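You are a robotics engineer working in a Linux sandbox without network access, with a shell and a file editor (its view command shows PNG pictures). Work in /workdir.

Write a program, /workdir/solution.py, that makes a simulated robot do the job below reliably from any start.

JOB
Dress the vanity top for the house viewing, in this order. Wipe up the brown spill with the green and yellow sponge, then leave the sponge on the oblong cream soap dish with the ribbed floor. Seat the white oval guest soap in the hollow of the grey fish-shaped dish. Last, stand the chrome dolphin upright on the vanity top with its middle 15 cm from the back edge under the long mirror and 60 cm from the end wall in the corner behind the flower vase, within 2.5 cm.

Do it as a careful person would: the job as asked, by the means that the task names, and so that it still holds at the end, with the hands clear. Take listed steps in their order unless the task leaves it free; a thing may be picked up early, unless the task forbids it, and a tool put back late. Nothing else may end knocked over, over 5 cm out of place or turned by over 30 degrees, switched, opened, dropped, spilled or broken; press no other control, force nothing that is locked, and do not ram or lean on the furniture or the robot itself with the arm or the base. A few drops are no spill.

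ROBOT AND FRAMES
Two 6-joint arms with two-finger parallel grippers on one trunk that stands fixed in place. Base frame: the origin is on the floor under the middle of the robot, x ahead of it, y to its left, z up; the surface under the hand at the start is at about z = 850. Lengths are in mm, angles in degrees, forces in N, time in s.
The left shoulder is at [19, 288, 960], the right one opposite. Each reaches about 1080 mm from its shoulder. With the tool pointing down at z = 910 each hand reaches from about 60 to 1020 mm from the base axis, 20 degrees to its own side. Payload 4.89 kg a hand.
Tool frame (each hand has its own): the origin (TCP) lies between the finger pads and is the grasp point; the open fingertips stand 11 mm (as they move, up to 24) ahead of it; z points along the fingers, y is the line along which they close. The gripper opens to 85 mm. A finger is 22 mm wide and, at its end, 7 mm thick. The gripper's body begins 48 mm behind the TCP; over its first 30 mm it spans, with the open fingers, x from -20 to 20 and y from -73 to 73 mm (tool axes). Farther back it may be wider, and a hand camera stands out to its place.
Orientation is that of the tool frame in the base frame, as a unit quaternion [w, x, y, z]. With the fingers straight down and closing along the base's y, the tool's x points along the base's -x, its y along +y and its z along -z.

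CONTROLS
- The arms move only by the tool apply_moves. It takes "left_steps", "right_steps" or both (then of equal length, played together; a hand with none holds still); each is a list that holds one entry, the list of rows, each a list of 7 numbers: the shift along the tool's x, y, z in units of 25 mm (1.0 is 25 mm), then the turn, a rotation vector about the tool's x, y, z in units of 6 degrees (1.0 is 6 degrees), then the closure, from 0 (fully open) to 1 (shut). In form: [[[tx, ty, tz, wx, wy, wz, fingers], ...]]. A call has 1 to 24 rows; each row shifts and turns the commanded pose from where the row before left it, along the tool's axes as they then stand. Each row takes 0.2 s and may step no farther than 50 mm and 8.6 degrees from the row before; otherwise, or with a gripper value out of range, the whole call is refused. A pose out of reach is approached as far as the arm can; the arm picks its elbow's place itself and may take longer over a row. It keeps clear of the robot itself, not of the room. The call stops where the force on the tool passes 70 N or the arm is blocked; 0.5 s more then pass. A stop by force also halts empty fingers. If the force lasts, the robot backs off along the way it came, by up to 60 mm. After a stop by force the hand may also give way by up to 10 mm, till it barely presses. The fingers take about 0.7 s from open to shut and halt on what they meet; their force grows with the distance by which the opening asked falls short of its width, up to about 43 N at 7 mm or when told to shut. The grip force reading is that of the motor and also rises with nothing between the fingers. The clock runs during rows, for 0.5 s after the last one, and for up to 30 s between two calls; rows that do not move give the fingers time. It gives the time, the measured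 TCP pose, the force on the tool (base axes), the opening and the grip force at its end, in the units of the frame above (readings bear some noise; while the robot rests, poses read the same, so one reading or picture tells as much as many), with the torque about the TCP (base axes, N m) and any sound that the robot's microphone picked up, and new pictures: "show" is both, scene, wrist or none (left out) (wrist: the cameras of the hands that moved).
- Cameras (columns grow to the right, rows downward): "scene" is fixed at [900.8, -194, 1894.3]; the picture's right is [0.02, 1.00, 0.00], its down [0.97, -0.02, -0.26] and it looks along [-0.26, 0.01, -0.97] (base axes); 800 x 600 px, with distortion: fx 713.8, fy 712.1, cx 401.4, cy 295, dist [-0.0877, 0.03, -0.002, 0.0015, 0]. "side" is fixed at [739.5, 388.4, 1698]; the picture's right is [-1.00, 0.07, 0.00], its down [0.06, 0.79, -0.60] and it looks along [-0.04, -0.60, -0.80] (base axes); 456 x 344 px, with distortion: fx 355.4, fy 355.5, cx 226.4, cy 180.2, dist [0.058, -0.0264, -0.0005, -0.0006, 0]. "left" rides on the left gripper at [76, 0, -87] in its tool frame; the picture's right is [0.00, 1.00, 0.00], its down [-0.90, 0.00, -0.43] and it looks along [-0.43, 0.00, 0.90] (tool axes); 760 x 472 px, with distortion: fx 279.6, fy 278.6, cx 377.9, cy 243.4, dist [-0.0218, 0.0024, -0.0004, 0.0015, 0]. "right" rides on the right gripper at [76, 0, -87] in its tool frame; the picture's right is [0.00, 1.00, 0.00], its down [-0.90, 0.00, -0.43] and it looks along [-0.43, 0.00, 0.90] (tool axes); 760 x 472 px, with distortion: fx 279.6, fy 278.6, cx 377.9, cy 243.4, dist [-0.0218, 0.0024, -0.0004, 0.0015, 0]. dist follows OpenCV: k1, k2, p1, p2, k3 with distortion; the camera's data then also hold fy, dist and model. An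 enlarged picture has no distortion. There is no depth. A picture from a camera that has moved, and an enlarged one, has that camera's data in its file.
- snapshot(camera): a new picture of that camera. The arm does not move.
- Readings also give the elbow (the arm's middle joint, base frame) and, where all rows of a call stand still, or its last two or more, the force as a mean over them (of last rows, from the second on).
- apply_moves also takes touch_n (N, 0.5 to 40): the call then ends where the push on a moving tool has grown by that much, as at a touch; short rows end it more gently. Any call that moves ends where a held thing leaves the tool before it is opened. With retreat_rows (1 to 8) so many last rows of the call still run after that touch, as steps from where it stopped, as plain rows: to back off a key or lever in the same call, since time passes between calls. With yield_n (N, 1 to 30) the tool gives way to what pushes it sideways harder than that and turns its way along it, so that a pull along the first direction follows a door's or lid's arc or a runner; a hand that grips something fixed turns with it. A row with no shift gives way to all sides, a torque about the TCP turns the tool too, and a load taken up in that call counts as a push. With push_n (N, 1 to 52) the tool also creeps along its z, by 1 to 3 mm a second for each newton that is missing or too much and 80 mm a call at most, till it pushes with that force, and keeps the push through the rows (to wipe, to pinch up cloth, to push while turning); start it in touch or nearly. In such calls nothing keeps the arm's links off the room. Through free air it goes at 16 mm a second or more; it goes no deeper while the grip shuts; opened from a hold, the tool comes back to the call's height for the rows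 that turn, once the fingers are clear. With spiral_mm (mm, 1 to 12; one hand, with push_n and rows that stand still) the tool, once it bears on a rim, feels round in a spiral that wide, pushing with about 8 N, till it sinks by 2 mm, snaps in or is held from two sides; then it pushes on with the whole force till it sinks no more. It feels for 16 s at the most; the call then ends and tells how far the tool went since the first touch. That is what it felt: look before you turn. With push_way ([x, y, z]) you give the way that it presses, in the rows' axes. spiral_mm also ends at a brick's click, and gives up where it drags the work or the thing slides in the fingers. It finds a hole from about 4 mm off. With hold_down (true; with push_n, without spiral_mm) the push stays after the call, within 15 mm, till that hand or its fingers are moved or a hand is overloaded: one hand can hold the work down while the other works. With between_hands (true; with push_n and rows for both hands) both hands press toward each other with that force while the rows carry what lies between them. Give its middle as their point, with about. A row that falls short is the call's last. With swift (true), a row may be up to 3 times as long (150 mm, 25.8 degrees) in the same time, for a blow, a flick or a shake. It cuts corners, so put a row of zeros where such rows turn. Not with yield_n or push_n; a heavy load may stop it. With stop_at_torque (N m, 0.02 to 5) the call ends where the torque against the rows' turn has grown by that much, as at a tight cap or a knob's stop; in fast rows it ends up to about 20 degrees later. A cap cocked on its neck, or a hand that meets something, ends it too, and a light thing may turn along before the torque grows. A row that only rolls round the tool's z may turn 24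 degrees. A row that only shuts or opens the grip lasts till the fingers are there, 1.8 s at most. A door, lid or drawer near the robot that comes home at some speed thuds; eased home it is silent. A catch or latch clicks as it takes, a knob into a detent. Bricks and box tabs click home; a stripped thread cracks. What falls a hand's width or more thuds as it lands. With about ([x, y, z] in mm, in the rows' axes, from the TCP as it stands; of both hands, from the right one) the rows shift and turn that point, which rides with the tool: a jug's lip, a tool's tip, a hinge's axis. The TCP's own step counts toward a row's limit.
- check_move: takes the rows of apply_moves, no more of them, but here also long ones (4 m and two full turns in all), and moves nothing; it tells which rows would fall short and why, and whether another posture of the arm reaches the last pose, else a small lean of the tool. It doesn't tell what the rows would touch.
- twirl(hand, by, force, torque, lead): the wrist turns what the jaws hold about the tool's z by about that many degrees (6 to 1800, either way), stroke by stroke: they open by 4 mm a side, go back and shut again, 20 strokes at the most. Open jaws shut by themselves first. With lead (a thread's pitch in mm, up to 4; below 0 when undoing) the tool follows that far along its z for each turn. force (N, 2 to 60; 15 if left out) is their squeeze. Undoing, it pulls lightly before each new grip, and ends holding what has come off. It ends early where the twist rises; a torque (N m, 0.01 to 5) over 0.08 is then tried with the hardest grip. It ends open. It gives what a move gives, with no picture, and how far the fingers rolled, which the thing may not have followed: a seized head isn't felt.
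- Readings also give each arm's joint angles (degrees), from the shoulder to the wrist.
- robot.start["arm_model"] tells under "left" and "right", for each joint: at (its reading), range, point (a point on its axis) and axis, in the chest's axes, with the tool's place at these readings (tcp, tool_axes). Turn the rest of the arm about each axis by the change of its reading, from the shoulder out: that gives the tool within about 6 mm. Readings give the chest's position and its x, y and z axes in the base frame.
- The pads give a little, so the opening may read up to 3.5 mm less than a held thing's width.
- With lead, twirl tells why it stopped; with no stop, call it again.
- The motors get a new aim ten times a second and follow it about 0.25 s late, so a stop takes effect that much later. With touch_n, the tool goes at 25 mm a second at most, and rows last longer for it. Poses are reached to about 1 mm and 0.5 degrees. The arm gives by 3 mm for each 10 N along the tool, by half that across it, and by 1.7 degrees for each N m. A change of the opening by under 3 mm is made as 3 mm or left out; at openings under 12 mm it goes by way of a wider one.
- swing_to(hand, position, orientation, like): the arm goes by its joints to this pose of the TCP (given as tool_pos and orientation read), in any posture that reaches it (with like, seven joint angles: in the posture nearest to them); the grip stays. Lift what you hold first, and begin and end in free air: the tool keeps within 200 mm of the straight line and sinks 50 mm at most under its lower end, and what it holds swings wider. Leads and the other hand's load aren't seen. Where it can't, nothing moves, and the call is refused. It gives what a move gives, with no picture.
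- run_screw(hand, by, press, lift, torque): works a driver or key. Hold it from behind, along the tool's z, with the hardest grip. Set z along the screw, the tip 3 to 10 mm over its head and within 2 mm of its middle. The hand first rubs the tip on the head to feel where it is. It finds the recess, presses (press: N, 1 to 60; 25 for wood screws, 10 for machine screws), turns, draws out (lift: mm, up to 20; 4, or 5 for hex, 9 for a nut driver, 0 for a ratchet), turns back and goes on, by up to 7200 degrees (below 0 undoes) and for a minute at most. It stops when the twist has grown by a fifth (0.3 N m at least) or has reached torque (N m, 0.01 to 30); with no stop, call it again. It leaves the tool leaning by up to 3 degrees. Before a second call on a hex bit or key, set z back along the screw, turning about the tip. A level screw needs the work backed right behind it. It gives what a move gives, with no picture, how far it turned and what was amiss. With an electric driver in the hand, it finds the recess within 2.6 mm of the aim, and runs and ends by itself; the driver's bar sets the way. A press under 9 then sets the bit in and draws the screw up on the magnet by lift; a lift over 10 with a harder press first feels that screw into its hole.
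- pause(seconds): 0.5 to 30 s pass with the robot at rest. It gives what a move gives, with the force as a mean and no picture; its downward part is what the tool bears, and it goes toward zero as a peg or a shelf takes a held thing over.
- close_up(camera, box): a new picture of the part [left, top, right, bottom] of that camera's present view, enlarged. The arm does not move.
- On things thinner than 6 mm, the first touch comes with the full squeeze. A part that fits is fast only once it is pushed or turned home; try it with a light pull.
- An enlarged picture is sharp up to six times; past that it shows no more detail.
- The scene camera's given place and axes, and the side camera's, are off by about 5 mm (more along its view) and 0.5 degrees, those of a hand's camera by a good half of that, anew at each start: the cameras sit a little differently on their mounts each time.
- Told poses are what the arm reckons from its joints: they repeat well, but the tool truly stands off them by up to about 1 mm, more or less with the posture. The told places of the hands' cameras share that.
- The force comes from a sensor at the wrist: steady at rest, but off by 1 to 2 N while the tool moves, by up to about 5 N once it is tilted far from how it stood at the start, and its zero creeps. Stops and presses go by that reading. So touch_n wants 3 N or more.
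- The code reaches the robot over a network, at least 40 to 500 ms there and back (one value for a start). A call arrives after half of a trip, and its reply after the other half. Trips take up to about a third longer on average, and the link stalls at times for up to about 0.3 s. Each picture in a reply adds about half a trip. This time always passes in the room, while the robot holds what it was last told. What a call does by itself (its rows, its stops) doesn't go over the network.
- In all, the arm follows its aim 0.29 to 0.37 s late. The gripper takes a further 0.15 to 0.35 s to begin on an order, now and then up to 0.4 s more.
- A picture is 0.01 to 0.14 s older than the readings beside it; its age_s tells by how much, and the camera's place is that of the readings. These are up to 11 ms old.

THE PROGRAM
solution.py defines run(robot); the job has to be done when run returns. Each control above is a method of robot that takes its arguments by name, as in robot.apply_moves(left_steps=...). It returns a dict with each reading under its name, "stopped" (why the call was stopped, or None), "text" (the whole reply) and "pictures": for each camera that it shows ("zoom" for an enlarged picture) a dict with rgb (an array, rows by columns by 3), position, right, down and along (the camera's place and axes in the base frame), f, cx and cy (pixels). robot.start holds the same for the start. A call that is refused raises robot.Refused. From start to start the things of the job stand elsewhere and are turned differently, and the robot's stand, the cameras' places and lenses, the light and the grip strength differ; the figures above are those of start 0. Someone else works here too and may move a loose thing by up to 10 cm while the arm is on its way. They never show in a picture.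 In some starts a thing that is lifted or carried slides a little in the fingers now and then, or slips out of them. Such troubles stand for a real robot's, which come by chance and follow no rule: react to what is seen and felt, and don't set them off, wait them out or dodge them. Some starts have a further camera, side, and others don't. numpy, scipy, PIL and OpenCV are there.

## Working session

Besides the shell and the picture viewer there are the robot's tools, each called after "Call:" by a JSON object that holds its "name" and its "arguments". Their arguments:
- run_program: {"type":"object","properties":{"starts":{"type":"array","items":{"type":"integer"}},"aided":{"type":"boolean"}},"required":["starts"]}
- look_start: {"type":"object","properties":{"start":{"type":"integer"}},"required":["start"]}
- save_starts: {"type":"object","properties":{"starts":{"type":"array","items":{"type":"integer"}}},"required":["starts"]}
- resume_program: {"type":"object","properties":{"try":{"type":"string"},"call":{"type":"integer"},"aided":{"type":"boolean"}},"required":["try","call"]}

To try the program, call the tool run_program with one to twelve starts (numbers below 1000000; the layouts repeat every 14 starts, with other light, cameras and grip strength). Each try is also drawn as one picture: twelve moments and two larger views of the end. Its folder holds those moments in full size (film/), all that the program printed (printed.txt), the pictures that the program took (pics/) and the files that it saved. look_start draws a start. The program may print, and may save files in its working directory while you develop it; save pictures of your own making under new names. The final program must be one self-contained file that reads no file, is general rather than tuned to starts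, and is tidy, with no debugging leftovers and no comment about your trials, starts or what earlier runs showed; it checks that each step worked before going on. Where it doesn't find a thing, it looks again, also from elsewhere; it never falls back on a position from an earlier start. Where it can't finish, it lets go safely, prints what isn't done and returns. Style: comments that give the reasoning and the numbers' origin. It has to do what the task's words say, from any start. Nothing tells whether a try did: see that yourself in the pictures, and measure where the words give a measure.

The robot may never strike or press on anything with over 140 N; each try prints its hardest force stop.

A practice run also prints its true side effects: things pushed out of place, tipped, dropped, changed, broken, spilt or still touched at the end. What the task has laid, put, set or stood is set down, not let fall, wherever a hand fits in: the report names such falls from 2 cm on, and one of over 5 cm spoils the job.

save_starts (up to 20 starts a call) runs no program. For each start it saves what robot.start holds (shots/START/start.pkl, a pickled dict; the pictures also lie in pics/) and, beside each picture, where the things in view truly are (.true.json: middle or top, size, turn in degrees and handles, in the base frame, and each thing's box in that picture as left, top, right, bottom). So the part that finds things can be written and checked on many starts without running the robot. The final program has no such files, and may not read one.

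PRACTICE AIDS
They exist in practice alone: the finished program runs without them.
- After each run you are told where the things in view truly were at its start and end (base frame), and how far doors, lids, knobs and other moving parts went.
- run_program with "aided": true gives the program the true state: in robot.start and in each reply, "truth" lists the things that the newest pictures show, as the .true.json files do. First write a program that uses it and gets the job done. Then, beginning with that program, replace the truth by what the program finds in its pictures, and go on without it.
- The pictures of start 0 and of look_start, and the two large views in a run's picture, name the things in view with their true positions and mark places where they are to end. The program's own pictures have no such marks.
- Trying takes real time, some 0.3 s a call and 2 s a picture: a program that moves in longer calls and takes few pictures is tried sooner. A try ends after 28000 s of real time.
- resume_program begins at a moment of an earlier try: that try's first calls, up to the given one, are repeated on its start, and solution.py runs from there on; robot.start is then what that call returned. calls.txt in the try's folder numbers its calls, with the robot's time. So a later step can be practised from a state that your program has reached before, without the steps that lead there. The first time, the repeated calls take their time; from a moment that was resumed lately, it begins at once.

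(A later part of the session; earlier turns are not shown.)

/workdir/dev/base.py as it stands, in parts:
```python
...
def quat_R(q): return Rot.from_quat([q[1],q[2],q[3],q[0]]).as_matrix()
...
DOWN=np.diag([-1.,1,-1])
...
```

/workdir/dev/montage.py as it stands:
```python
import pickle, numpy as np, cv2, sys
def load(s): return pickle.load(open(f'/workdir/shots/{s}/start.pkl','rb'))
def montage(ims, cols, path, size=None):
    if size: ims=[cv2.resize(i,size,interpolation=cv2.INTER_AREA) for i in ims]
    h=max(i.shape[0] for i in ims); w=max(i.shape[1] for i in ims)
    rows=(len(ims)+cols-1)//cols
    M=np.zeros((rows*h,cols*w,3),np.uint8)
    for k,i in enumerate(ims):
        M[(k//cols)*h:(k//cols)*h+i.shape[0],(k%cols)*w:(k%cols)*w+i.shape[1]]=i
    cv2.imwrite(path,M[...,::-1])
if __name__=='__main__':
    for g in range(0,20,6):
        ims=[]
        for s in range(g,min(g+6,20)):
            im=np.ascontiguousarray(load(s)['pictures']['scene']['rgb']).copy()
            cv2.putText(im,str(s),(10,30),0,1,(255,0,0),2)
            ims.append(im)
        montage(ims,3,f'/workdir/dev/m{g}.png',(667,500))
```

View /workdir/dev/a.png

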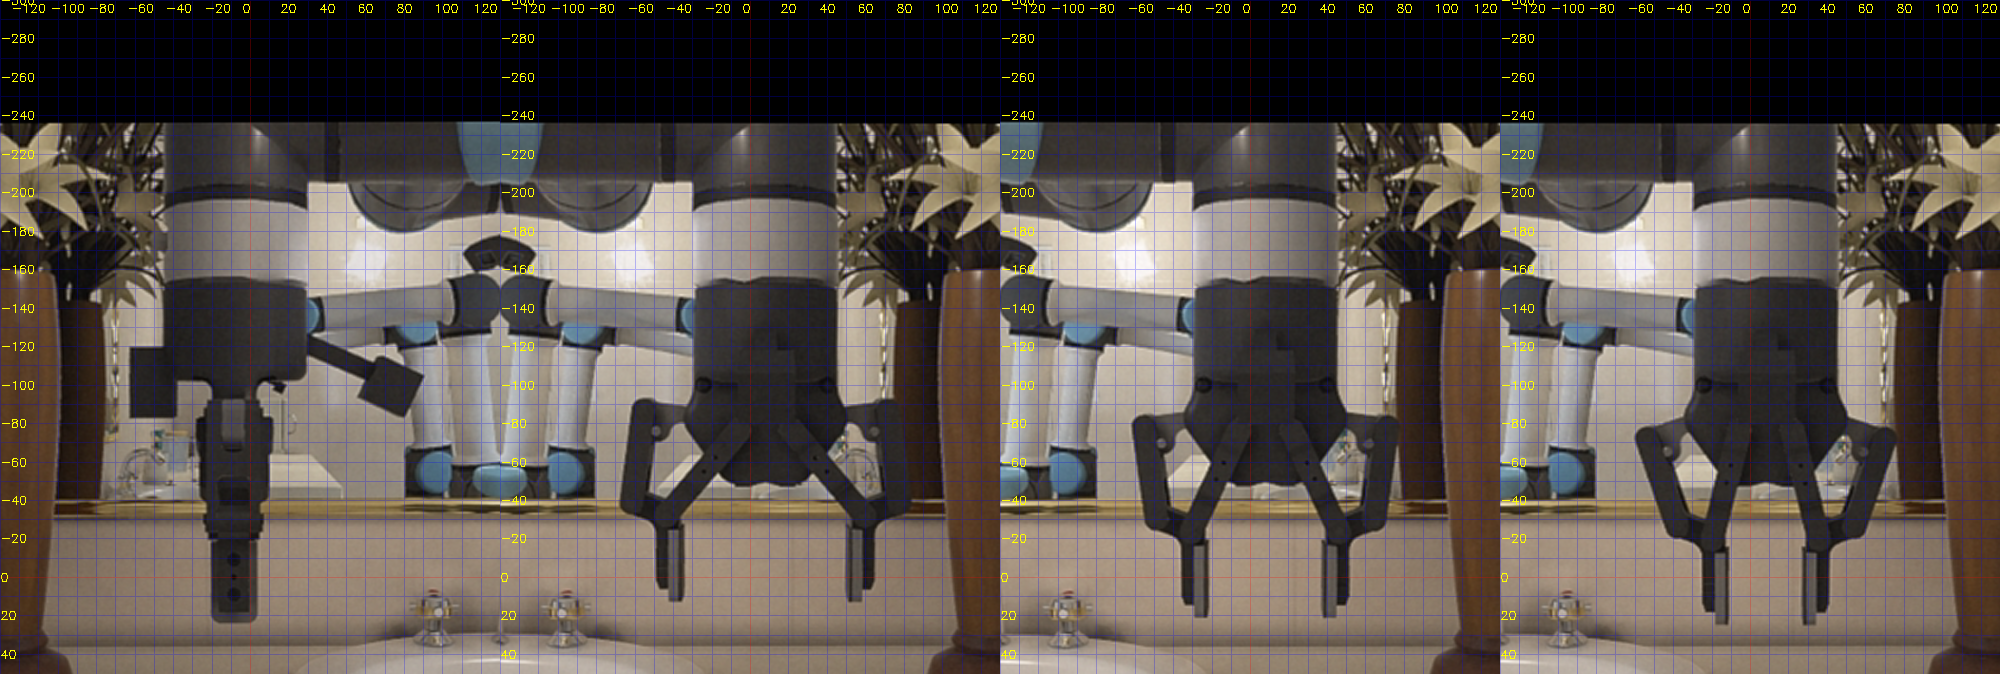

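```bash
cd /workdir/dev && cat > kin.py <<'EOF'
from base import *
from montage import load
def orient(P):
    P=np.atleast_2d(P)
    return Rot.from_euler('ZXY',np.c_[P[:,3],P[:,4],-P[:,5]],degrees=True).as_matrix()@DOWN
class Kin:
    def __init__(s,start,h):
        m=start['arm_model'][h]; pt=np.array(m['point'])+start['chest position']; ax=np.array(m['axis'])
        s.base=pt[0]; n=ax[1]
        flat=lambda v: np.linalg.norm(v-n*(v@n))
        s.upper=flat(pt[3]-pt[1]); s.fore=flat(pt[4]-pt[3]); s.side=(pt[5]-pt[0])@n
        s.d5=flat(pt[6]-pt[5]-ax[6]*((pt[6]-pt[5])@ax[6])); s.d6=abs((np.array(m['tcp'])+start['chest position']-pt[5])@ax[6])
        s.sg=-ax[0][2]
    def ik(s,p,R):
        z=R[:,:,2]; W=p-s.d6*z-s.base
        r=np.hypot(W[:,0],W[:,1]); az=np.arctan2(W[:,1],W[:,0])-np.arcsin(s.side/r)
        f=np.c_[np.cos(az),np.sin(az),0*az]; n=np.c_[-np.sin(az),np.cos(az),0*az]
        a=np.cross(z,n); a/=np.linalg.norm(a,axis=1)[:,None]
        w1=W-s.d5*a; u=(w1*f).sum(1); v=w1[:,2]; d=np.hypot(u,v)
        el=np.degrees(np.arccos(np.clip((d*d-s.upper**2-s.fore**2)/(2*s.upper*s.fore),-1,1)))
        q6=np.degrees(np.arctan2((R[:,:,1]*a).sum(1),-(R[:,:,0]*a).sum(1)))
        return np.degrees(az),el,q6,s.upper+s.fore-d
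if __name__=='__main__':
    import json
    for st in range(3):
        d=load(st)
        for h in ('left','right'):
            k=Kin(d,h); 
            if st==0: print(k.__dict__)
            print(h,np.round(np.ravel(k.ik(np.array([d[h+'_tool_pos']]),quat_R(d[h+'_orientation'])[None])),1),d[h+'_joint angles'])
    k=Kin(d,'right'); print(k.ik(np.array([[705.0, -60.1, 889.2]]),quat_R([0.132, 0.0, 0.991, 0.0])[None]),[20.5, 34.9, 0.0, 87.6, 136.8, 95.3, 19.8])
    for st in range(14):
        d=load(st); T={t['name']:t for t in json.load(open(f'/workdir/shots/{st}/pics/000_scene.true.json'))['things']}
        for name,z in (('soap dish',897),('spa dish',883)):
            c=T[name].get('centre',T[name].get('top')); out=[]
            for h in ('left','right'):
                k=Kin(d,h)
                g=np.array([(c[0],c[1],z,T[name]['yaw']+fl+dy,ro,pi) for fl in (0,180) for dy in (0,) for ro in range(-30,31,2) for pi in range(-40,41,5)],float)
                az,el,q6,sl=k.ik(g[:,:3],orient(g))
                cost=np.abs(g[:,4])*4+np.abs(g[:,5])+1e3*(sl<8)+1e3*(np.abs(q6)>165)
                i=cost.argmin(); out.append(f"{h}: roll {g[i,4]:.0f} pitch {g[i,5]:.0f} q6 {q6[i]:.0f} {'NO' if cost[i]>999 else ''}")
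            print(st,name,c[:2],T[name]['yaw'],'wall',T['vanity top']['top'][0]+250-c[0],out)
EOF
python3 kin.py
```

```text
{'base': array([ 60.1, 420.2, 960.1]), 'upper': np.float64(424.95440355178596), 'fore': np.float64(392.0675937637057), 'side': np.float64(-134.02016), 'd5': np.float64(99.9820124865552), 'd6': np.float64(242.0299), 'sg': np.float64(1.0)}
left [-17.3  84.8 -17.3 213.4] [17.3, 7.9, 0.0, 84.8, 92.7, 89.9, 17.2]
{'base': array([  60.1, -419.8,  960.1]), 'upper': np.float64(424.97572541133627), 'fore': np.float64(391.97752423043795), 'side': np.float64(133.96643999999998), 'd5': np.float64(99.96014174426246), 'd6': np.float64(242.02237), 'sg': np.float64(-1.0)}
right [-25.2  98.1 -25.2 281. ] [-25.2, -3.0, 0.0, 98.1, 95.2, 90.0, -25.1]
left [-27.2  75.3 -27.2 170. ] [27.2, 19.4, 0.0, 75.4, 94.7, 90.0, 27.2]
right [-29.6  83.5 -29.4 207.3] [-29.5, 3.9, 0.0, 83.4, 87.3, 90.0, -29.5]
left [-26.6  86.1 -26.6 219.4] [26.5, 4.5, 0.0, 86.1, 90.5, 90.0, 26.6]
right [ -7.5 100.4  -7.6 293.7] [-7.5, -15.8, 0.0, 100.5, 84.7, 89.9, -7.5]
(array([20.44434901]), array([87.59424864]), array([19.78776791]), array([226.86524143])) [20.5, 34.9, 0.0, 87.6, 136.8, 95.3, 19.8]
0 soap dish [858.0, 34.0] -28.0 wall 172.0 ['left: roll 0 pitch 0 q6 11 ', 'right: roll 0 pitch 10 q6 51 ']
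0 spa dish [901.0, -243.0] 117.0 wall 129.0 ['left: roll 0 pitch 0 q6 -148 NO', 'right: roll 0 pitch 0 q6 -114 ']
1 soap dish [936.0, 0.0] 32.0 wall 94.0 ['left: roll 0 pitch 35 q6 -51 ', 'right: roll 0 pitch 20 q6 -15 ']
1 spa dish [896.0, -191.0] 176.0 wall 134.0 ['left: roll 6 pitch -40 q6 155 ', 'right: roll 0 pitch 0 q6 10 ']
2 soap dish [756.0, 96.0] -19.0 wall 224.0 ['left: roll 0 pitch 0 q6 4 ', 'right: roll 0 pitch 0 q6 47 ']
2 spa dish [817.0, -95.0] -49.0 wall 163.0 ['left: roll 0 pitch 5 q6 24 ', 'right: roll 0 pitch 0 q6 63 ']
3 soap dish [906.0, 18.0] -66.0 wall 74.0 ['left: roll 0 pitch 15 q6 51 ', 'right: roll 12 pitch -5 q6 84 ']
3 spa dish [897.0, -339.0] 73.0 wall 83.0 ['left: roll 0 pitch 0 q6 -108 NO', 'right: roll 0 pitch 0 q6 -77 ']
4 soap dish [947.0, 15.0] -128.0 wall 133.0 ['left: roll 18 pitch 0 q6 112 ', 'right: roll 0 pitch -25 q6 145 ']
4 spa dish [900.0, -150.0] -17.0 wall 180.0 ['left: roll 0 pitch 30 q6 -9 ', 'right: roll 0 pitch 0 q6 26 ']
5 soap dish [936.0, 6.0] 10.0 wall 144.0 ['left: roll 0 pitch 20 q6 -28 ', 'right: roll 0 pitch 20 q6 8 ']
5 spa dish [942.0, -185.0] 117.0 wall 138.0 ['left: roll 0 pitch 0 q6 -144 NO', 'right: roll -2 pitch -5 q6 -109 ']
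6 soap dish [889.0, 47.0] -131.0 wall 91.0 ['left: roll 0 pitch -10 q6 113 ', 'right: roll 0 pitch -15 q6 151 ']
6 spa dish [799.0, -310.0] 124.0 wall 181.0 ['left: roll 0 pitch -40 q6 -163 ', 'right: roll 0 pitch 0 q6 -126 ']
7 soap dish [966.0, 7.0] 94.0 wall 114.0 ['left: roll -8 pitch -40 q6 -105 ', 'right: roll -18 pitch 25 q6 -82 ']
7 spa dish [985.0, -277.0] 40.0 wall 95.0 ['left: roll 0 pitch 0 q6 -70 NO', 'right: roll 0 pitch 10 q6 -41 ']
8 soap dish [778.0, 67.0] 179.0 wall 302.0 ['left: roll 0 pitch 0 q6 164 ', 'right: roll 0 pitch 0 q6 -154 ']
8 spa dish [839.0, -264.0] -90.0 wall 241.0 ['left: roll 16 pitch 40 q6 60 ', 'right: roll 0 pitch 0 q6 92 ']
9 soap dish [891.0, 139.0] 81.0 wall 189.0 ['left: roll 0 pitch 0 q6 -91 ', 'right: roll 0 pitch 40 q6 -56 ']
9 spa dish [944.0, -123.0] 8.0 wall 136.0 ['left: roll -14 pitch 40 q6 -36 ', 'right: roll 0 pitch 10 q6 2 ']
10 soap dish [876.0, 112.0] -130.0 wall 154.0 ['left: roll 0 pitch 0 q6 118 ', 'right: roll 0 pitch -20 q6 154 ']
10 spa dish [872.0, -128.0] -113.0 wall 158.0 ['left: roll 18 pitch 5 q6 88 ', 'right: roll 0 pitch 0 q6 124 ']
11 soap dish [831.0, 97.0] 98.0 wall 149.0 ['left: roll 0 pitch 0 q6 -111 ', 'right: roll 0 pitch 20 q6 -77 ']
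11 spa dish [908.0, -190.0] 90.0 wall 72.0 ['left: roll -24 pitch -40 q6 -113 ', 'right: roll 0 pitch 0 q6 -84 ']
12 soap dish [909.0, 115.0] -160.0 wall 121.0 ['left: roll 0 pitch -5 q6 148 ', 'right: roll 0 pitch 30 q6 4 ']
12 spa dish [899.0, -183.0] -125.0 wall 131.0 ['left: roll 0 pitch 0 q6 97 NO', 'right: roll 0 pitch 0 q6 132 ']
13 soap dish [868.0, -59.0] 77.0 wall 112.0 ['left: roll 0 pitch -35 q6 -91 ', 'right: roll 0 pitch 0 q6 -62 ']
13 spa dish [822.0, -272.0] 90.0 wall 158.0 ['left: roll -12 pitch -40 q6 -122 ', 'right: roll 0 pitch 0 q6 -89 ']
```

```bash
mkdir -p /workdir/src && cd /workdir/src && df -h /workdir | tail -1 && cat > a_head.py <<'EOF'
"""Dress the vanity top: wipe the spill, put sponge and soap on their dishes, stand the dolphin.

Lengths are in mm and angles in degrees, in the robot's base frame.
A *spot* is [x, y, z, yaw] of a thing: the middle of its underside and the way of its long axis.
A *pose* is [x, y, z, yaw, roll, pitch] of a tool: 0, 0, 0 points straight down with the camera
toward the robot, and pitch turns about the line along which the fingers close.
"""
import itertools
from dataclasses import dataclass

import cv2
import numpy as np
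from scipy.spatial.transform import Rotation

TOP = 850.0                                    # height of the vanity top
FROM_BACK, FROM_END = 150.0, 600.0             # where the dolphin's middle is to stand
SPONGE, SOAP, DOLPHIN = "sponge", "guest soap", "dolphin"
RIBBED, FISH = "ribbed dish", "fish dish"
DISH_OF = {SPONGE: RIBBED, SOAP: FISH}

# The things' sizes, measured in rectified close-ups: length, width, height, corner radius.
SIZE = {SPONGE: (95, 65, 32, 9), SOAP: (64, 46, 33, 23), DOLPHIN: (139, 64, 136, 30),
        RIBBED: (125, 89, 24, 25), FISH: (134, 91, 29, 45)}
# How far above the top a thing rests in its dish. The sponge is wider than the ribbed floor and
# lies on the sloping walls.
SEAT = {SPONGE: 12.0, SOAP: 4.0}


class Mishap(Exception):
    """A step did not go as planned; the step is begun again from a fresh look."""


# ------------------------------------------------------------------------------------ geometry

def wrap(angle, period=360.0):
    return (angle + period / 2) % period - period / 2


def heading(yaw):
    yaw = np.radians(yaw)
    return np.stack([np.cos(yaw), np.sin(yaw)], -1)


def length(vectors):
    return np.linalg.norm(vectors, axis=-1)


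def unit(vectors):
    return vectors / np.maximum(length(vectors), 1e-9)[..., None]


def combinations(*choices):
    return np.array(list(itertools.product(*choices)), float)


def turned(points, yaw):
    """Points (2D or 3D) turned about the vertical."""
    cos, sin = np.cos(np.radians(yaw)), np.sin(np.radians(yaw))
    out = np.array(points, float)
    out[..., 0], out[..., 1] = (cos * out[..., 0] - sin * out[..., 1],
                                sin * out[..., 0] + cos * out[..., 1])
    return out


def placed(points, spot):
    """Points given in a thing's own axes, for the thing standing at this spot."""
    return turned(points, spot[3]) + spot[:3]


DOWN = np.diag([-1.0, 1.0, -1.0])


def tool_axes(poses):
    return Rotation.from_euler("ZXY", poses[..., 3:] * [1, 1, -1], degrees=True).as_matrix() @ DOWN


def raised(poses, by):
    return poses + [0, 0, by, 0, 0, 0]


def effort(a, b):
    """How long the move between two poses is; a degree takes as long as 4 mm."""
    return np.maximum(length((b - a)[..., :3]), 4 * length((b - a)[..., 3:]))


def sampled(corners, step):
    """The poses along a path, at most `step` apart by effort, without the first one."""
    legs = [np.linspace(a, b, int(effort(a, b) / step) + 2)[1:]
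            for a, b in zip(corners, corners[1:]) if effort(a, b) > 0.1]
    return np.vstack(legs or [corners[-1]])

EOF
cat > c_room.py <<'EOF'

# ------------------------------------------------------------------------ what must not be hit

# Each thing as upright blocks in its own axes: middle along it, half length, half width, foot,
# top and corner radius. The dolphin (nose toward +x) is its foot, its tail and its body. The
# fish's tail is given at both ends, so that it need not be told from the head.
BLOCKS = {name: [(0, long / 2, wide / 2, 0, high, corner)]
          for name, (long, wide, high, corner) in SIZE.items()}
BLOCKS[DOLPHIN] = [(-12, 58, 32, 0, 20, 28), (-52, 18, 30, 0, 90, 10), (10, 60, 22, 62, 136, 18)]
BLOCKS[FISH].append((0, 91, 20, 0, 29, 4))


class Room:
    """What is known of the vanity: its walls, the things on it and the spill."""

    def __init__(self):
        self.spots = {}
        self.spill = np.zeros((0, 2))
        self.yaw = 0.0                 # the way from the robot squarely to the mirror
        self.back = self.end = None    # how far the back edge lies that way, the end wall to its right

    def from_walls(self, points):
        """Distances of points from the back edge and from the end wall."""
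        ahead, left = np.moveaxis(turned(points[..., :2], -self.yaw), -1, 0)
        return self.back - ahead, self.end + left

    def at(self, from_back, from_end):
        return turned([self.back - from_back, from_end - self.end], self.yaw)

    def distance(self, points, names):
        """Distance of points from the nearest of these things (below 0 inside)."""
        nearest = np.full(points.shape[:-1], np.inf)
        for name in names:
            spot = self.spots[name]
            x, y, z = np.moveaxis(turned(points - spot[:3], -spot[3]), -1, 0)
            for middle, long, wide, foot, top, corner in BLOCKS[name]:
                flat = np.hypot(np.maximum(abs(x - middle) - long + corner, 0),
                                np.maximum(abs(y) - wide + corner, 0)) - corner
                over = np.maximum(foot - z, z - top)
                outside = np.hypot(np.maximum(flat, 0), np.maximum(over, 0))
                nearest = np.minimum(nearest, outside + np.minimum(np.maximum(flat, over), 0))
        return nearest

    def clearance(self, centres, radii, spare=()):
        """The least gap between each set of balls and the walls, the vase and the things."""
        gap = self.distance(centres, [name for name in self.spots if name not in spare])
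        if self.back is not None:
            from_back, from_end = self.from_walls(centres)
            height = centres[..., 2] - TOP
            # Above the 170 mm splashback the mirror's frame and a power point stand out.
            wall = np.minimum(from_back, from_end) - np.where(height > 140, 25, 5)
            # The corner belongs to the vase, and from 400 mm up to its flowers as well.
            corner = np.hypot(np.maximum(from_back - 170, 0), np.maximum(from_end - 190, 0))
            gap = np.minimum(gap, np.minimum(wall, corner - np.where(height > 400, 170, 90)))
        return (gap - radii).min(-1)


def hand_balls(gap):
    """The hand as balls (x, y, z, radius in tool axes), from pictures of it at three openings."""
    tip = np.interp(gap, [38, 59, 85], [24, 20, 12])
    finger = [(x, gap / 2 + 6, tip - back, 8) for x in (-4, 4) for back in (7, 20, 32)]
    finger += [(0, gap / 2 + 17, tip - 48, 16), (0, gap / 4 + 38, -62, 16), (0, 54, -82, 17),
               (0, 16, -70, 25)]
    column = [(0, 0, z, 41) for z in range(-115, -276, -40)]
    fittings = [(81, 0, -99, 21), (52, 0, -115, 10), (-42, 0, -101, 22)]    # camera, stalk, box
    return np.array(finger + [(x, -y, z, r) for x, y, z, r in finger] + column + fittings)


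# The things that are carried, as balls in their own axes.
BALLS = {SPONGE: [(x, y, 16, 17) for x in (-34, -11, 11, 34) for y in (-19, 0, 19)],
         SOAP: [(x, y, 17, 17) for x, y in ((-16, 0), (16, 0), (0, -8), (0, 8))],
         DOLPHIN: [(x, y, 12, 12) for x in (-60, -40, -12, 16, 34) for y in (-21, 21)]
         + [(-50, 0, 55, 20), (-25, 0, 105, 30), (15, 0, 105, 28), (52, 0, 116, 18)]}


@dataclass
class Grasp:
    """How a thing sits in the hand."""
    name: str
    yaw: float            # the tool's yaw less the thing's
    pitch: float          # the tool's pitch while the thing is level
    point: np.ndarray     # the TCP in the thing's axes
    width: float          # of the thing between the fingers, unsqueezed

    def in_tool(self, points):
        return (points - self.point) @ tool_axes(np.array([0, 0, 0, self.yaw, 0, self.pitch]))

    def balls(self):
        balls = np.array(BALLS[self.name], float)
        return np.c_[self.in_tool(balls[:, :3]), balls[:, 3]]

    def poses(self, spots, roll=0.0, pitch=0.0):
        """Tool poses that put the thing at these spots, tipped by roll and pitch."""
        spots = np.atleast_2d(spots)
        poses = np.zeros((len(spots), 6))
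        poses[:, 3], poses[:, 4], poses[:, 5] = spots[:, 3] + self.yaw, roll, self.pitch + pitch
        poses[:, :3] = spots[:, :3] - tool_axes(poses) @ self.in_tool(np.zeros(3))
        return poses

    def spot(self, pose):
        """Where the thing is with the tool at this pose."""
        return np.r_[pose[:3] + tool_axes(pose) @ self.in_tool(np.zeros(3)), pose[3] - self.yaw]


# ------------------------------------------------------------------------------------- the arm

class Arm:
    """One arm: its geometry, its latest readings and its plain moves."""

    def __init__(self, robot, side):
        self.robot, self.side, self.reply = robot, side, robot.start
        self.closure, self.grasp, self.held_gap = 0.0, None, None
        # Joints 2, 3 and 4 turn in one upright plane; the wrist stands off to its side.
        model = robot.start["arm_model"][side]
        point, across = np.array(model["point"]), np.array(model["axis"][1])
        roll_axis = np.array(model["axis"][6])
        self.base = point[0] + robot.start["chest position"]
        self.upper, self.fore = length(np.cross([point[3] - point[1], point[4] - point[3]], across))
        self.offset = (point[5] - point[0]) @ across
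        self.link = length(np.cross(point[6] - point[5], roll_axis))
        self.tool = abs((model["tcp"] - point[5]) @ roll_axis)
        self.roll_limit = model["range"][6][1] - 8

    def reading(self, name):
        return self.reply[f"{self.side}_{name}"]

    @property
    def gap(self):
        return self.reading("finger_gap")

    @property
    def axes(self):
        return Rotation.from_quat(np.roll(self.reading("orientation"), -1)).as_matrix()

    @property
    def pose(self):
        angles = Rotation.from_matrix(self.axes @ DOWN).as_euler("ZXY", degrees=True) * [1, 1, -1]
        return self.unwound(np.r_[self.reading("tool_pos"), angles][None])[0]

    def wrist(self, poses):
        """The wrist's middle, the forearm's end, the way the arm points and the last joint."""
        axes = tool_axes(poses)
        wrist = poses[:, :3] - self.tool * axes[:, :, 2]
        x, y, _ = (wrist - self.base).T
        way = np.degrees(np.arctan2(y, x) - np.arcsin(np.clip(self.offset / np.hypot(x, y), -1, 1)))
        across = np.c_[heading(way + 90), 0 * way]
        link = unit(np.cross(axes[:, :, 2], across))
        roll = np.degrees(np.arctan2((axes[:, :, 1] * link).sum(1), -(axes[:, :, 0] * link).sum(1)))
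        roll = way - poses[:, 3] + wrap(roll - way + poses[:, 3])
        bend = wrist - self.link * link
        return wrist, bend, bend - self.offset * across, roll

    def unwound(self, poses):
        """The same poses, with whole turns of yaw taken out so that the last joint is in range."""
        poses = poses.copy()
        poses[:, 3] += 360 * np.round(self.wrist(poses)[3] / 360)
        return poses

    def slack(self, poses):
        """By how much the arm could stretch farther at these poses (below 0: out of reach)."""
        _, _, forearm, roll = self.wrist(poses)
        slack = self.upper + self.fore - length(forearm - self.base)
        return np.where(abs(roll) > self.roll_limit, -99.0, slack)

    def balls(self, poses, gap, grasp):
        """Hand, wrist and load as balls: centres for each pose, and radii."""
        local = np.vstack([hand_balls(gap)] + ([grasp.balls()] if grasp else []))
        centres = poses[:, None, :3] + local[:, :3] @ tool_axes(poses).transpose(0, 2, 1)
        wrist, bend, forearm, _ = self.wrist(poses)
        links = [wrist + share * (bend - wrist) for share in (0.6, 1.2)]
        links += [bend + share * (forearm - bend) for share in (0.4, 0.8, 1.2)]
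        links += [forearm + back * unit(self.base - forearm) for back in (70, 140)]
        return (np.concatenate([np.stack(links, 1), centres], 1),
                np.r_[[48.0] * len(links), local[:, 3]])

    def send(self, rows, **options):
        self.reply = self.robot.apply_moves(**{f"{self.side}_steps": [rows]}, **options)
        return self.reply["stopped"]

    def follow(self, corners, step=32.0, **options):
        """Goes through these poses by `step` mm a row. Returns why it was stopped, or None."""
        poses = sampled([self.pose, *corners], step)
        for first in range(0, len(poses), 24):
            here, axes, rows = self.pose[:3], self.axes, []
            for pose in poses[first:first + 24]:
                new_axes = tool_axes(pose)
                turn = Rotation.from_matrix(axes.T @ new_axes).as_rotvec(degrees=True)
                shift = axes.T @ (pose[:3] - here)
                if length(shift) > 50 or length(turn) > 8.6:
                    return "the arm fell behind its path"
                rows.append([*map(float, shift / 25), *map(float, turn / 6), self.closure])
                here, axes = pose[:3], new_axes
            if self.send(rows, **options):
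                return self.reply["stopped"]
        return None

    def set_gap(self, gap):
        """Drives the fingers toward this opening and waits for them."""
        self.closure = float(np.clip(1 - gap / 85, 0, 1))
        self.send([[0.0] * 6 + [self.closure]])

EOF
cat > d_plan.py <<'EOF'

# ------------------------------------------------------------------------------------ planning

@dataclass(frozen=True)
class Handling:
    """How one kind of thing is gripped, carried and set down."""
    height: float       # of the TCP over the thing's underside
    squeeze: float      # the opening asked for while it is held
    hover: float        # how high it is lifted; low, so that it comes to no harm if it slips
    sides: tuple        # ways to grip it: tool yaw less the thing's, width there, cost
    shifts: tuple       # of the grip along the thing
    tip: float          # how far it may be tipped when it is let go


HANDLING = {
    # By the upper two thirds, so that the fingertips stay off the top while it wipes and above
    # the rim when it lies in the dish. 42 mm squeeze it with about 6 N.
    SPONGE: Handling(35, 42, 38, ((0, 65, 0), (180, 65, 0)), (0, -12, 12), 20),
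    # The fingertips end 9 mm under its widest girth. End to end it is held less surely.
    SOAP: Handling(29, 0, 42, ((0, 46, 0), (180, 46, 0), (90, 64, 60), (270, 64, 60)), (0,), 12),
    # By the thickest part of the body, which is above the foot's middle, so that it hangs upright.
    DOLPHIN: Handling(112, 0, 20, ((0, 37, 0), (180, 37, 0)), (0,), 0),
}
NO_WAY = 1e4            # the cost of a pose that is out of reach or would hit something


def opening(grasp):
    """The opening with which the fingers come down round a thing."""
    return min(85.0, grasp.width + (40 if grasp.name == DOLPHIN else 24))


def clearance(room, arm, poses, gap, grasp=None, spare=()):
    """The least gap that hand, wrist and load leave at each pose."""
    centres, radii = arm.balls(poses, gap, grasp)
    own = len(radii) - (len(BALLS[grasp.name]) if grasp else 0)
    # The top's height is known exactly, so a gap there counts thrice. The load may touch it.
    over_top = 3 * (centres[:, :own, 2] - radii[:own] - TOP).min(1)
    return np.minimum(room.clearance(centres, radii, spare), over_top)


def strain(room, arm, poses, rise, gap, grasp=None, spare=()):
    """The cost of coming straight down to each pose from `rise` above it."""
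    slack = np.minimum(arm.slack(poses), arm.slack(raised(poses, rise)))
    cost = np.where(slack < 4, NO_WAY, np.maximum(15 - slack, 0))
    within = cost < NO_WAY
    if within.any():
        least = np.min([clearance(room, arm, raised(poses[within], up), gap, grasp, spare)
                        for up in (0, rise / 2, rise)], 0)
        cost[within] += np.where(least < -3, NO_WAY, 0.5 * np.maximum(14 - least, 0) ** 2)
    return cost


def rise_for(grasp):
    """How far above the grip the open fingertips pass 12 mm over the thing."""
    return SIZE[grasp.name][2] - grasp.point[2] + 32


def plan_release(room, arm, grasp, target):
    """The best pose for setting the held thing down at the target spot, and its cost."""
    name, tip = grasp.name, HANDLING[grasp.name].tip
    if name == DOLPHIN:                       # may face any way, but best as it stood
        turns, costs = np.arange(-180, 180, 15), 0.3 * abs(np.arange(-180, 180, 15))
    else:                                     # lies along its dish, either way round
        turns = np.add.outer([0, 180], [0, -6, 6]).ravel()
        costs = 3 * abs(wrap(turns, 180))
    tips = np.arange(-tip, tip + 1, 4)
    index, roll, pitch = combinations(range(len(turns)), tips, tips[abs(tips) <= 8]).T
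    index = index.astype(int)
    poses = arm.unwound(grasp.poses(target + np.outer(turns[index], [0, 0, 0, 1]), roll, pitch))
    cost = costs[index] + 4 * abs(roll) + 5 * abs(pitch)
    cost += strain(room, arm, poses, HANDLING[name].hover, grasp.width + 8, grasp,
                   (name, DISH_OF.get(name)))
    return poses[cost.argmin()], cost.min()


def plan_wipe(room, arm, grasp, spill):
    """The ends of the stroke that rubs most of the spill and touches nothing, and its cost."""
    middle = (spill.min(0) + spill.max(0)) / 2
    spill = spill[::len(spill) // 80 + 1]
    along = np.arange(-60, 61, 10)
    best = None, NO_WAY
    for yaw, way in itertools.product(range(0, 360, 20), (90, 0)):
        for aside in (0, -10, 10, -20, 20):
            places = middle + aside * heading(yaw + way + 90) + np.outer(along, heading(yaw + way))
            spots = np.c_[places, np.full((len(along), 2), (TOP, yaw))]
            poses = grasp.poses(spots)
            poses[:, 3] = arm.unwound(poses)[len(along) // 2, 3]
            if arm.slack(raised(poses, 20)).max() < 8:
                break
            free = ((arm.slack(raised(poses, 20)) > 8) & room.on_top(places, 35)
                    & (clearance(room, arm, poses, 46, grasp, (SPONGE,)) > 9))
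            runs = np.split(np.arange(len(along)), np.flatnonzero(~free))
            run = max((run[free[run]] for run in runs), key=len)
            if len(run) < 4:
                continue
            # A bit of the spill is done once 40 mm of the sponge's inner part have passed over it.
            under = abs(turned(spill[:, None] - places[run], -yaw)) < (42, 24)
            rubbed = np.minimum(under.all(2).sum(1) / 4, 1)
            cost = (300 * (1 - rubbed.mean()) + 3 * (len(along) - len(run)) + 0.3 * abs(aside)
                    + 0.05 * abs(poses[0, 3] - arm.pose[3]))
            if cost < best[1]:
                best = poses[run[[0, -1]]], cost
    return best


def plan_grasp(room, arms, name, target, spill=()):
    """The arm and grasp that serve best for picking the thing up and for all that follows."""
    how, spot = HANDLING[name], room.spots[name]
    spare = (name, DISH_OF[name]) if spot[2] > TOP + 1 else (name,)
    options = []
    for arm, (yaw, width, cost), shift in itertools.product(arms, how.sides, how.shifts):
        for pitch in range(-40, 41, 10):
            # Leaning fingers reach less deep, so the TCP goes lower and their tips stay central.
            lean = np.radians(pitch)
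            point = np.r_[shift, 0, how.height] - np.r_[14 * np.sin(lean) * heading(yaw),
                                                        14 * (1 - np.cos(lean))]
            grasp = Grasp(name, yaw, pitch, point, width)
            pose = arm.unwound(grasp.poses(spot))
            total = (cost + 1.5 * abs(shift) + 0.03 * pitch ** 2
                     + 0.03 * effort(arm.pose, pose[0])
                     + strain(room, arm, pose, rise_for(grasp), opening(grasp), spare=spare)[0])
            options.append((total, arm, grasp))
    best, least = None, NO_WAY
    for cost, arm, grasp in sorted(options, key=lambda option: option[0]):
        if cost < least:
            cost += plan_release(room, arm, grasp, target)[1]
        if cost < least and len(spill):
            # A first stroke that is fair will do; what it leaves gets a stroke of its own.
            cost += max(plan_wipe(room, arm, grasp, spill)[1] - 60, 0)
        if cost < least:
            best, least = (arm, grasp), cost
    if best is None:
        raise Mishap(f"no grip on the {name} is clear and in reach")
    return best


def plan_route(room, arm, goal, spare=()):
    """The corners of a short clear path to the goal, or None. A load is kept low."""
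    start = arm.pose
    spare = (*spare, arm.grasp.name) if arm.grasp else spare

    def lifted(pose, level):                  # up and a little back, which keeps it in reach
        up = max(level - pose[2], 0)
        return pose + np.r_[0.4 * up * unit(arm.base[:2] - pose[:2]), up, 0, 0, 0]

    options = []
    for up in (0, 25, 60, 110, 170):
        level = min(start[2], goal[2]) + up
        first, last = lifted(start, level), lifted(goal, level)
        paths = [[start, first, last, goal]]
        for x, y, share in combinations(range(-180, 181, 60), range(-180, 181, 90), (0, 0.5, 1)):
            via = (first + last) / 2 + [x, y, 0, 0, 0, 0]
            via[2:] = np.r_[max(first[2], last[2]), (first + share * (last - first))[3:]]
            paths.append([start, first, via, last, goal])
        for path in paths:
            cost = effort(np.array(path[:-1]), np.array(path[1:])).sum() + 20 * len(path)
            options.append((cost + (10 * up if arm.grasp else 0), path))
    ends = np.array([start, goal])
    at_ends = clearance(room, arm, ends, arm.gap, arm.grasp, spare)
    least_slack = min(3, arm.slack(ends).min() - 1)
    for _, path in sorted(options, key=lambda option: option[0]):
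        poses = sampled(path, 12)
        if arm.slack(poses).min() < least_slack:
            continue
        # 10 mm all the way, save close to an end that has less itself.
        wanted = np.minimum(10, (at_ends - 1 + 0.1 * effort(poses[:, None], ends)).min(1))
        if (clearance(room, arm, poses, arm.gap, arm.grasp, spare) >= wanted).all():
            return path[1:]
    return None

EOF
```

```text
/dev/vda        252G  1.6G   80G   2% /
```

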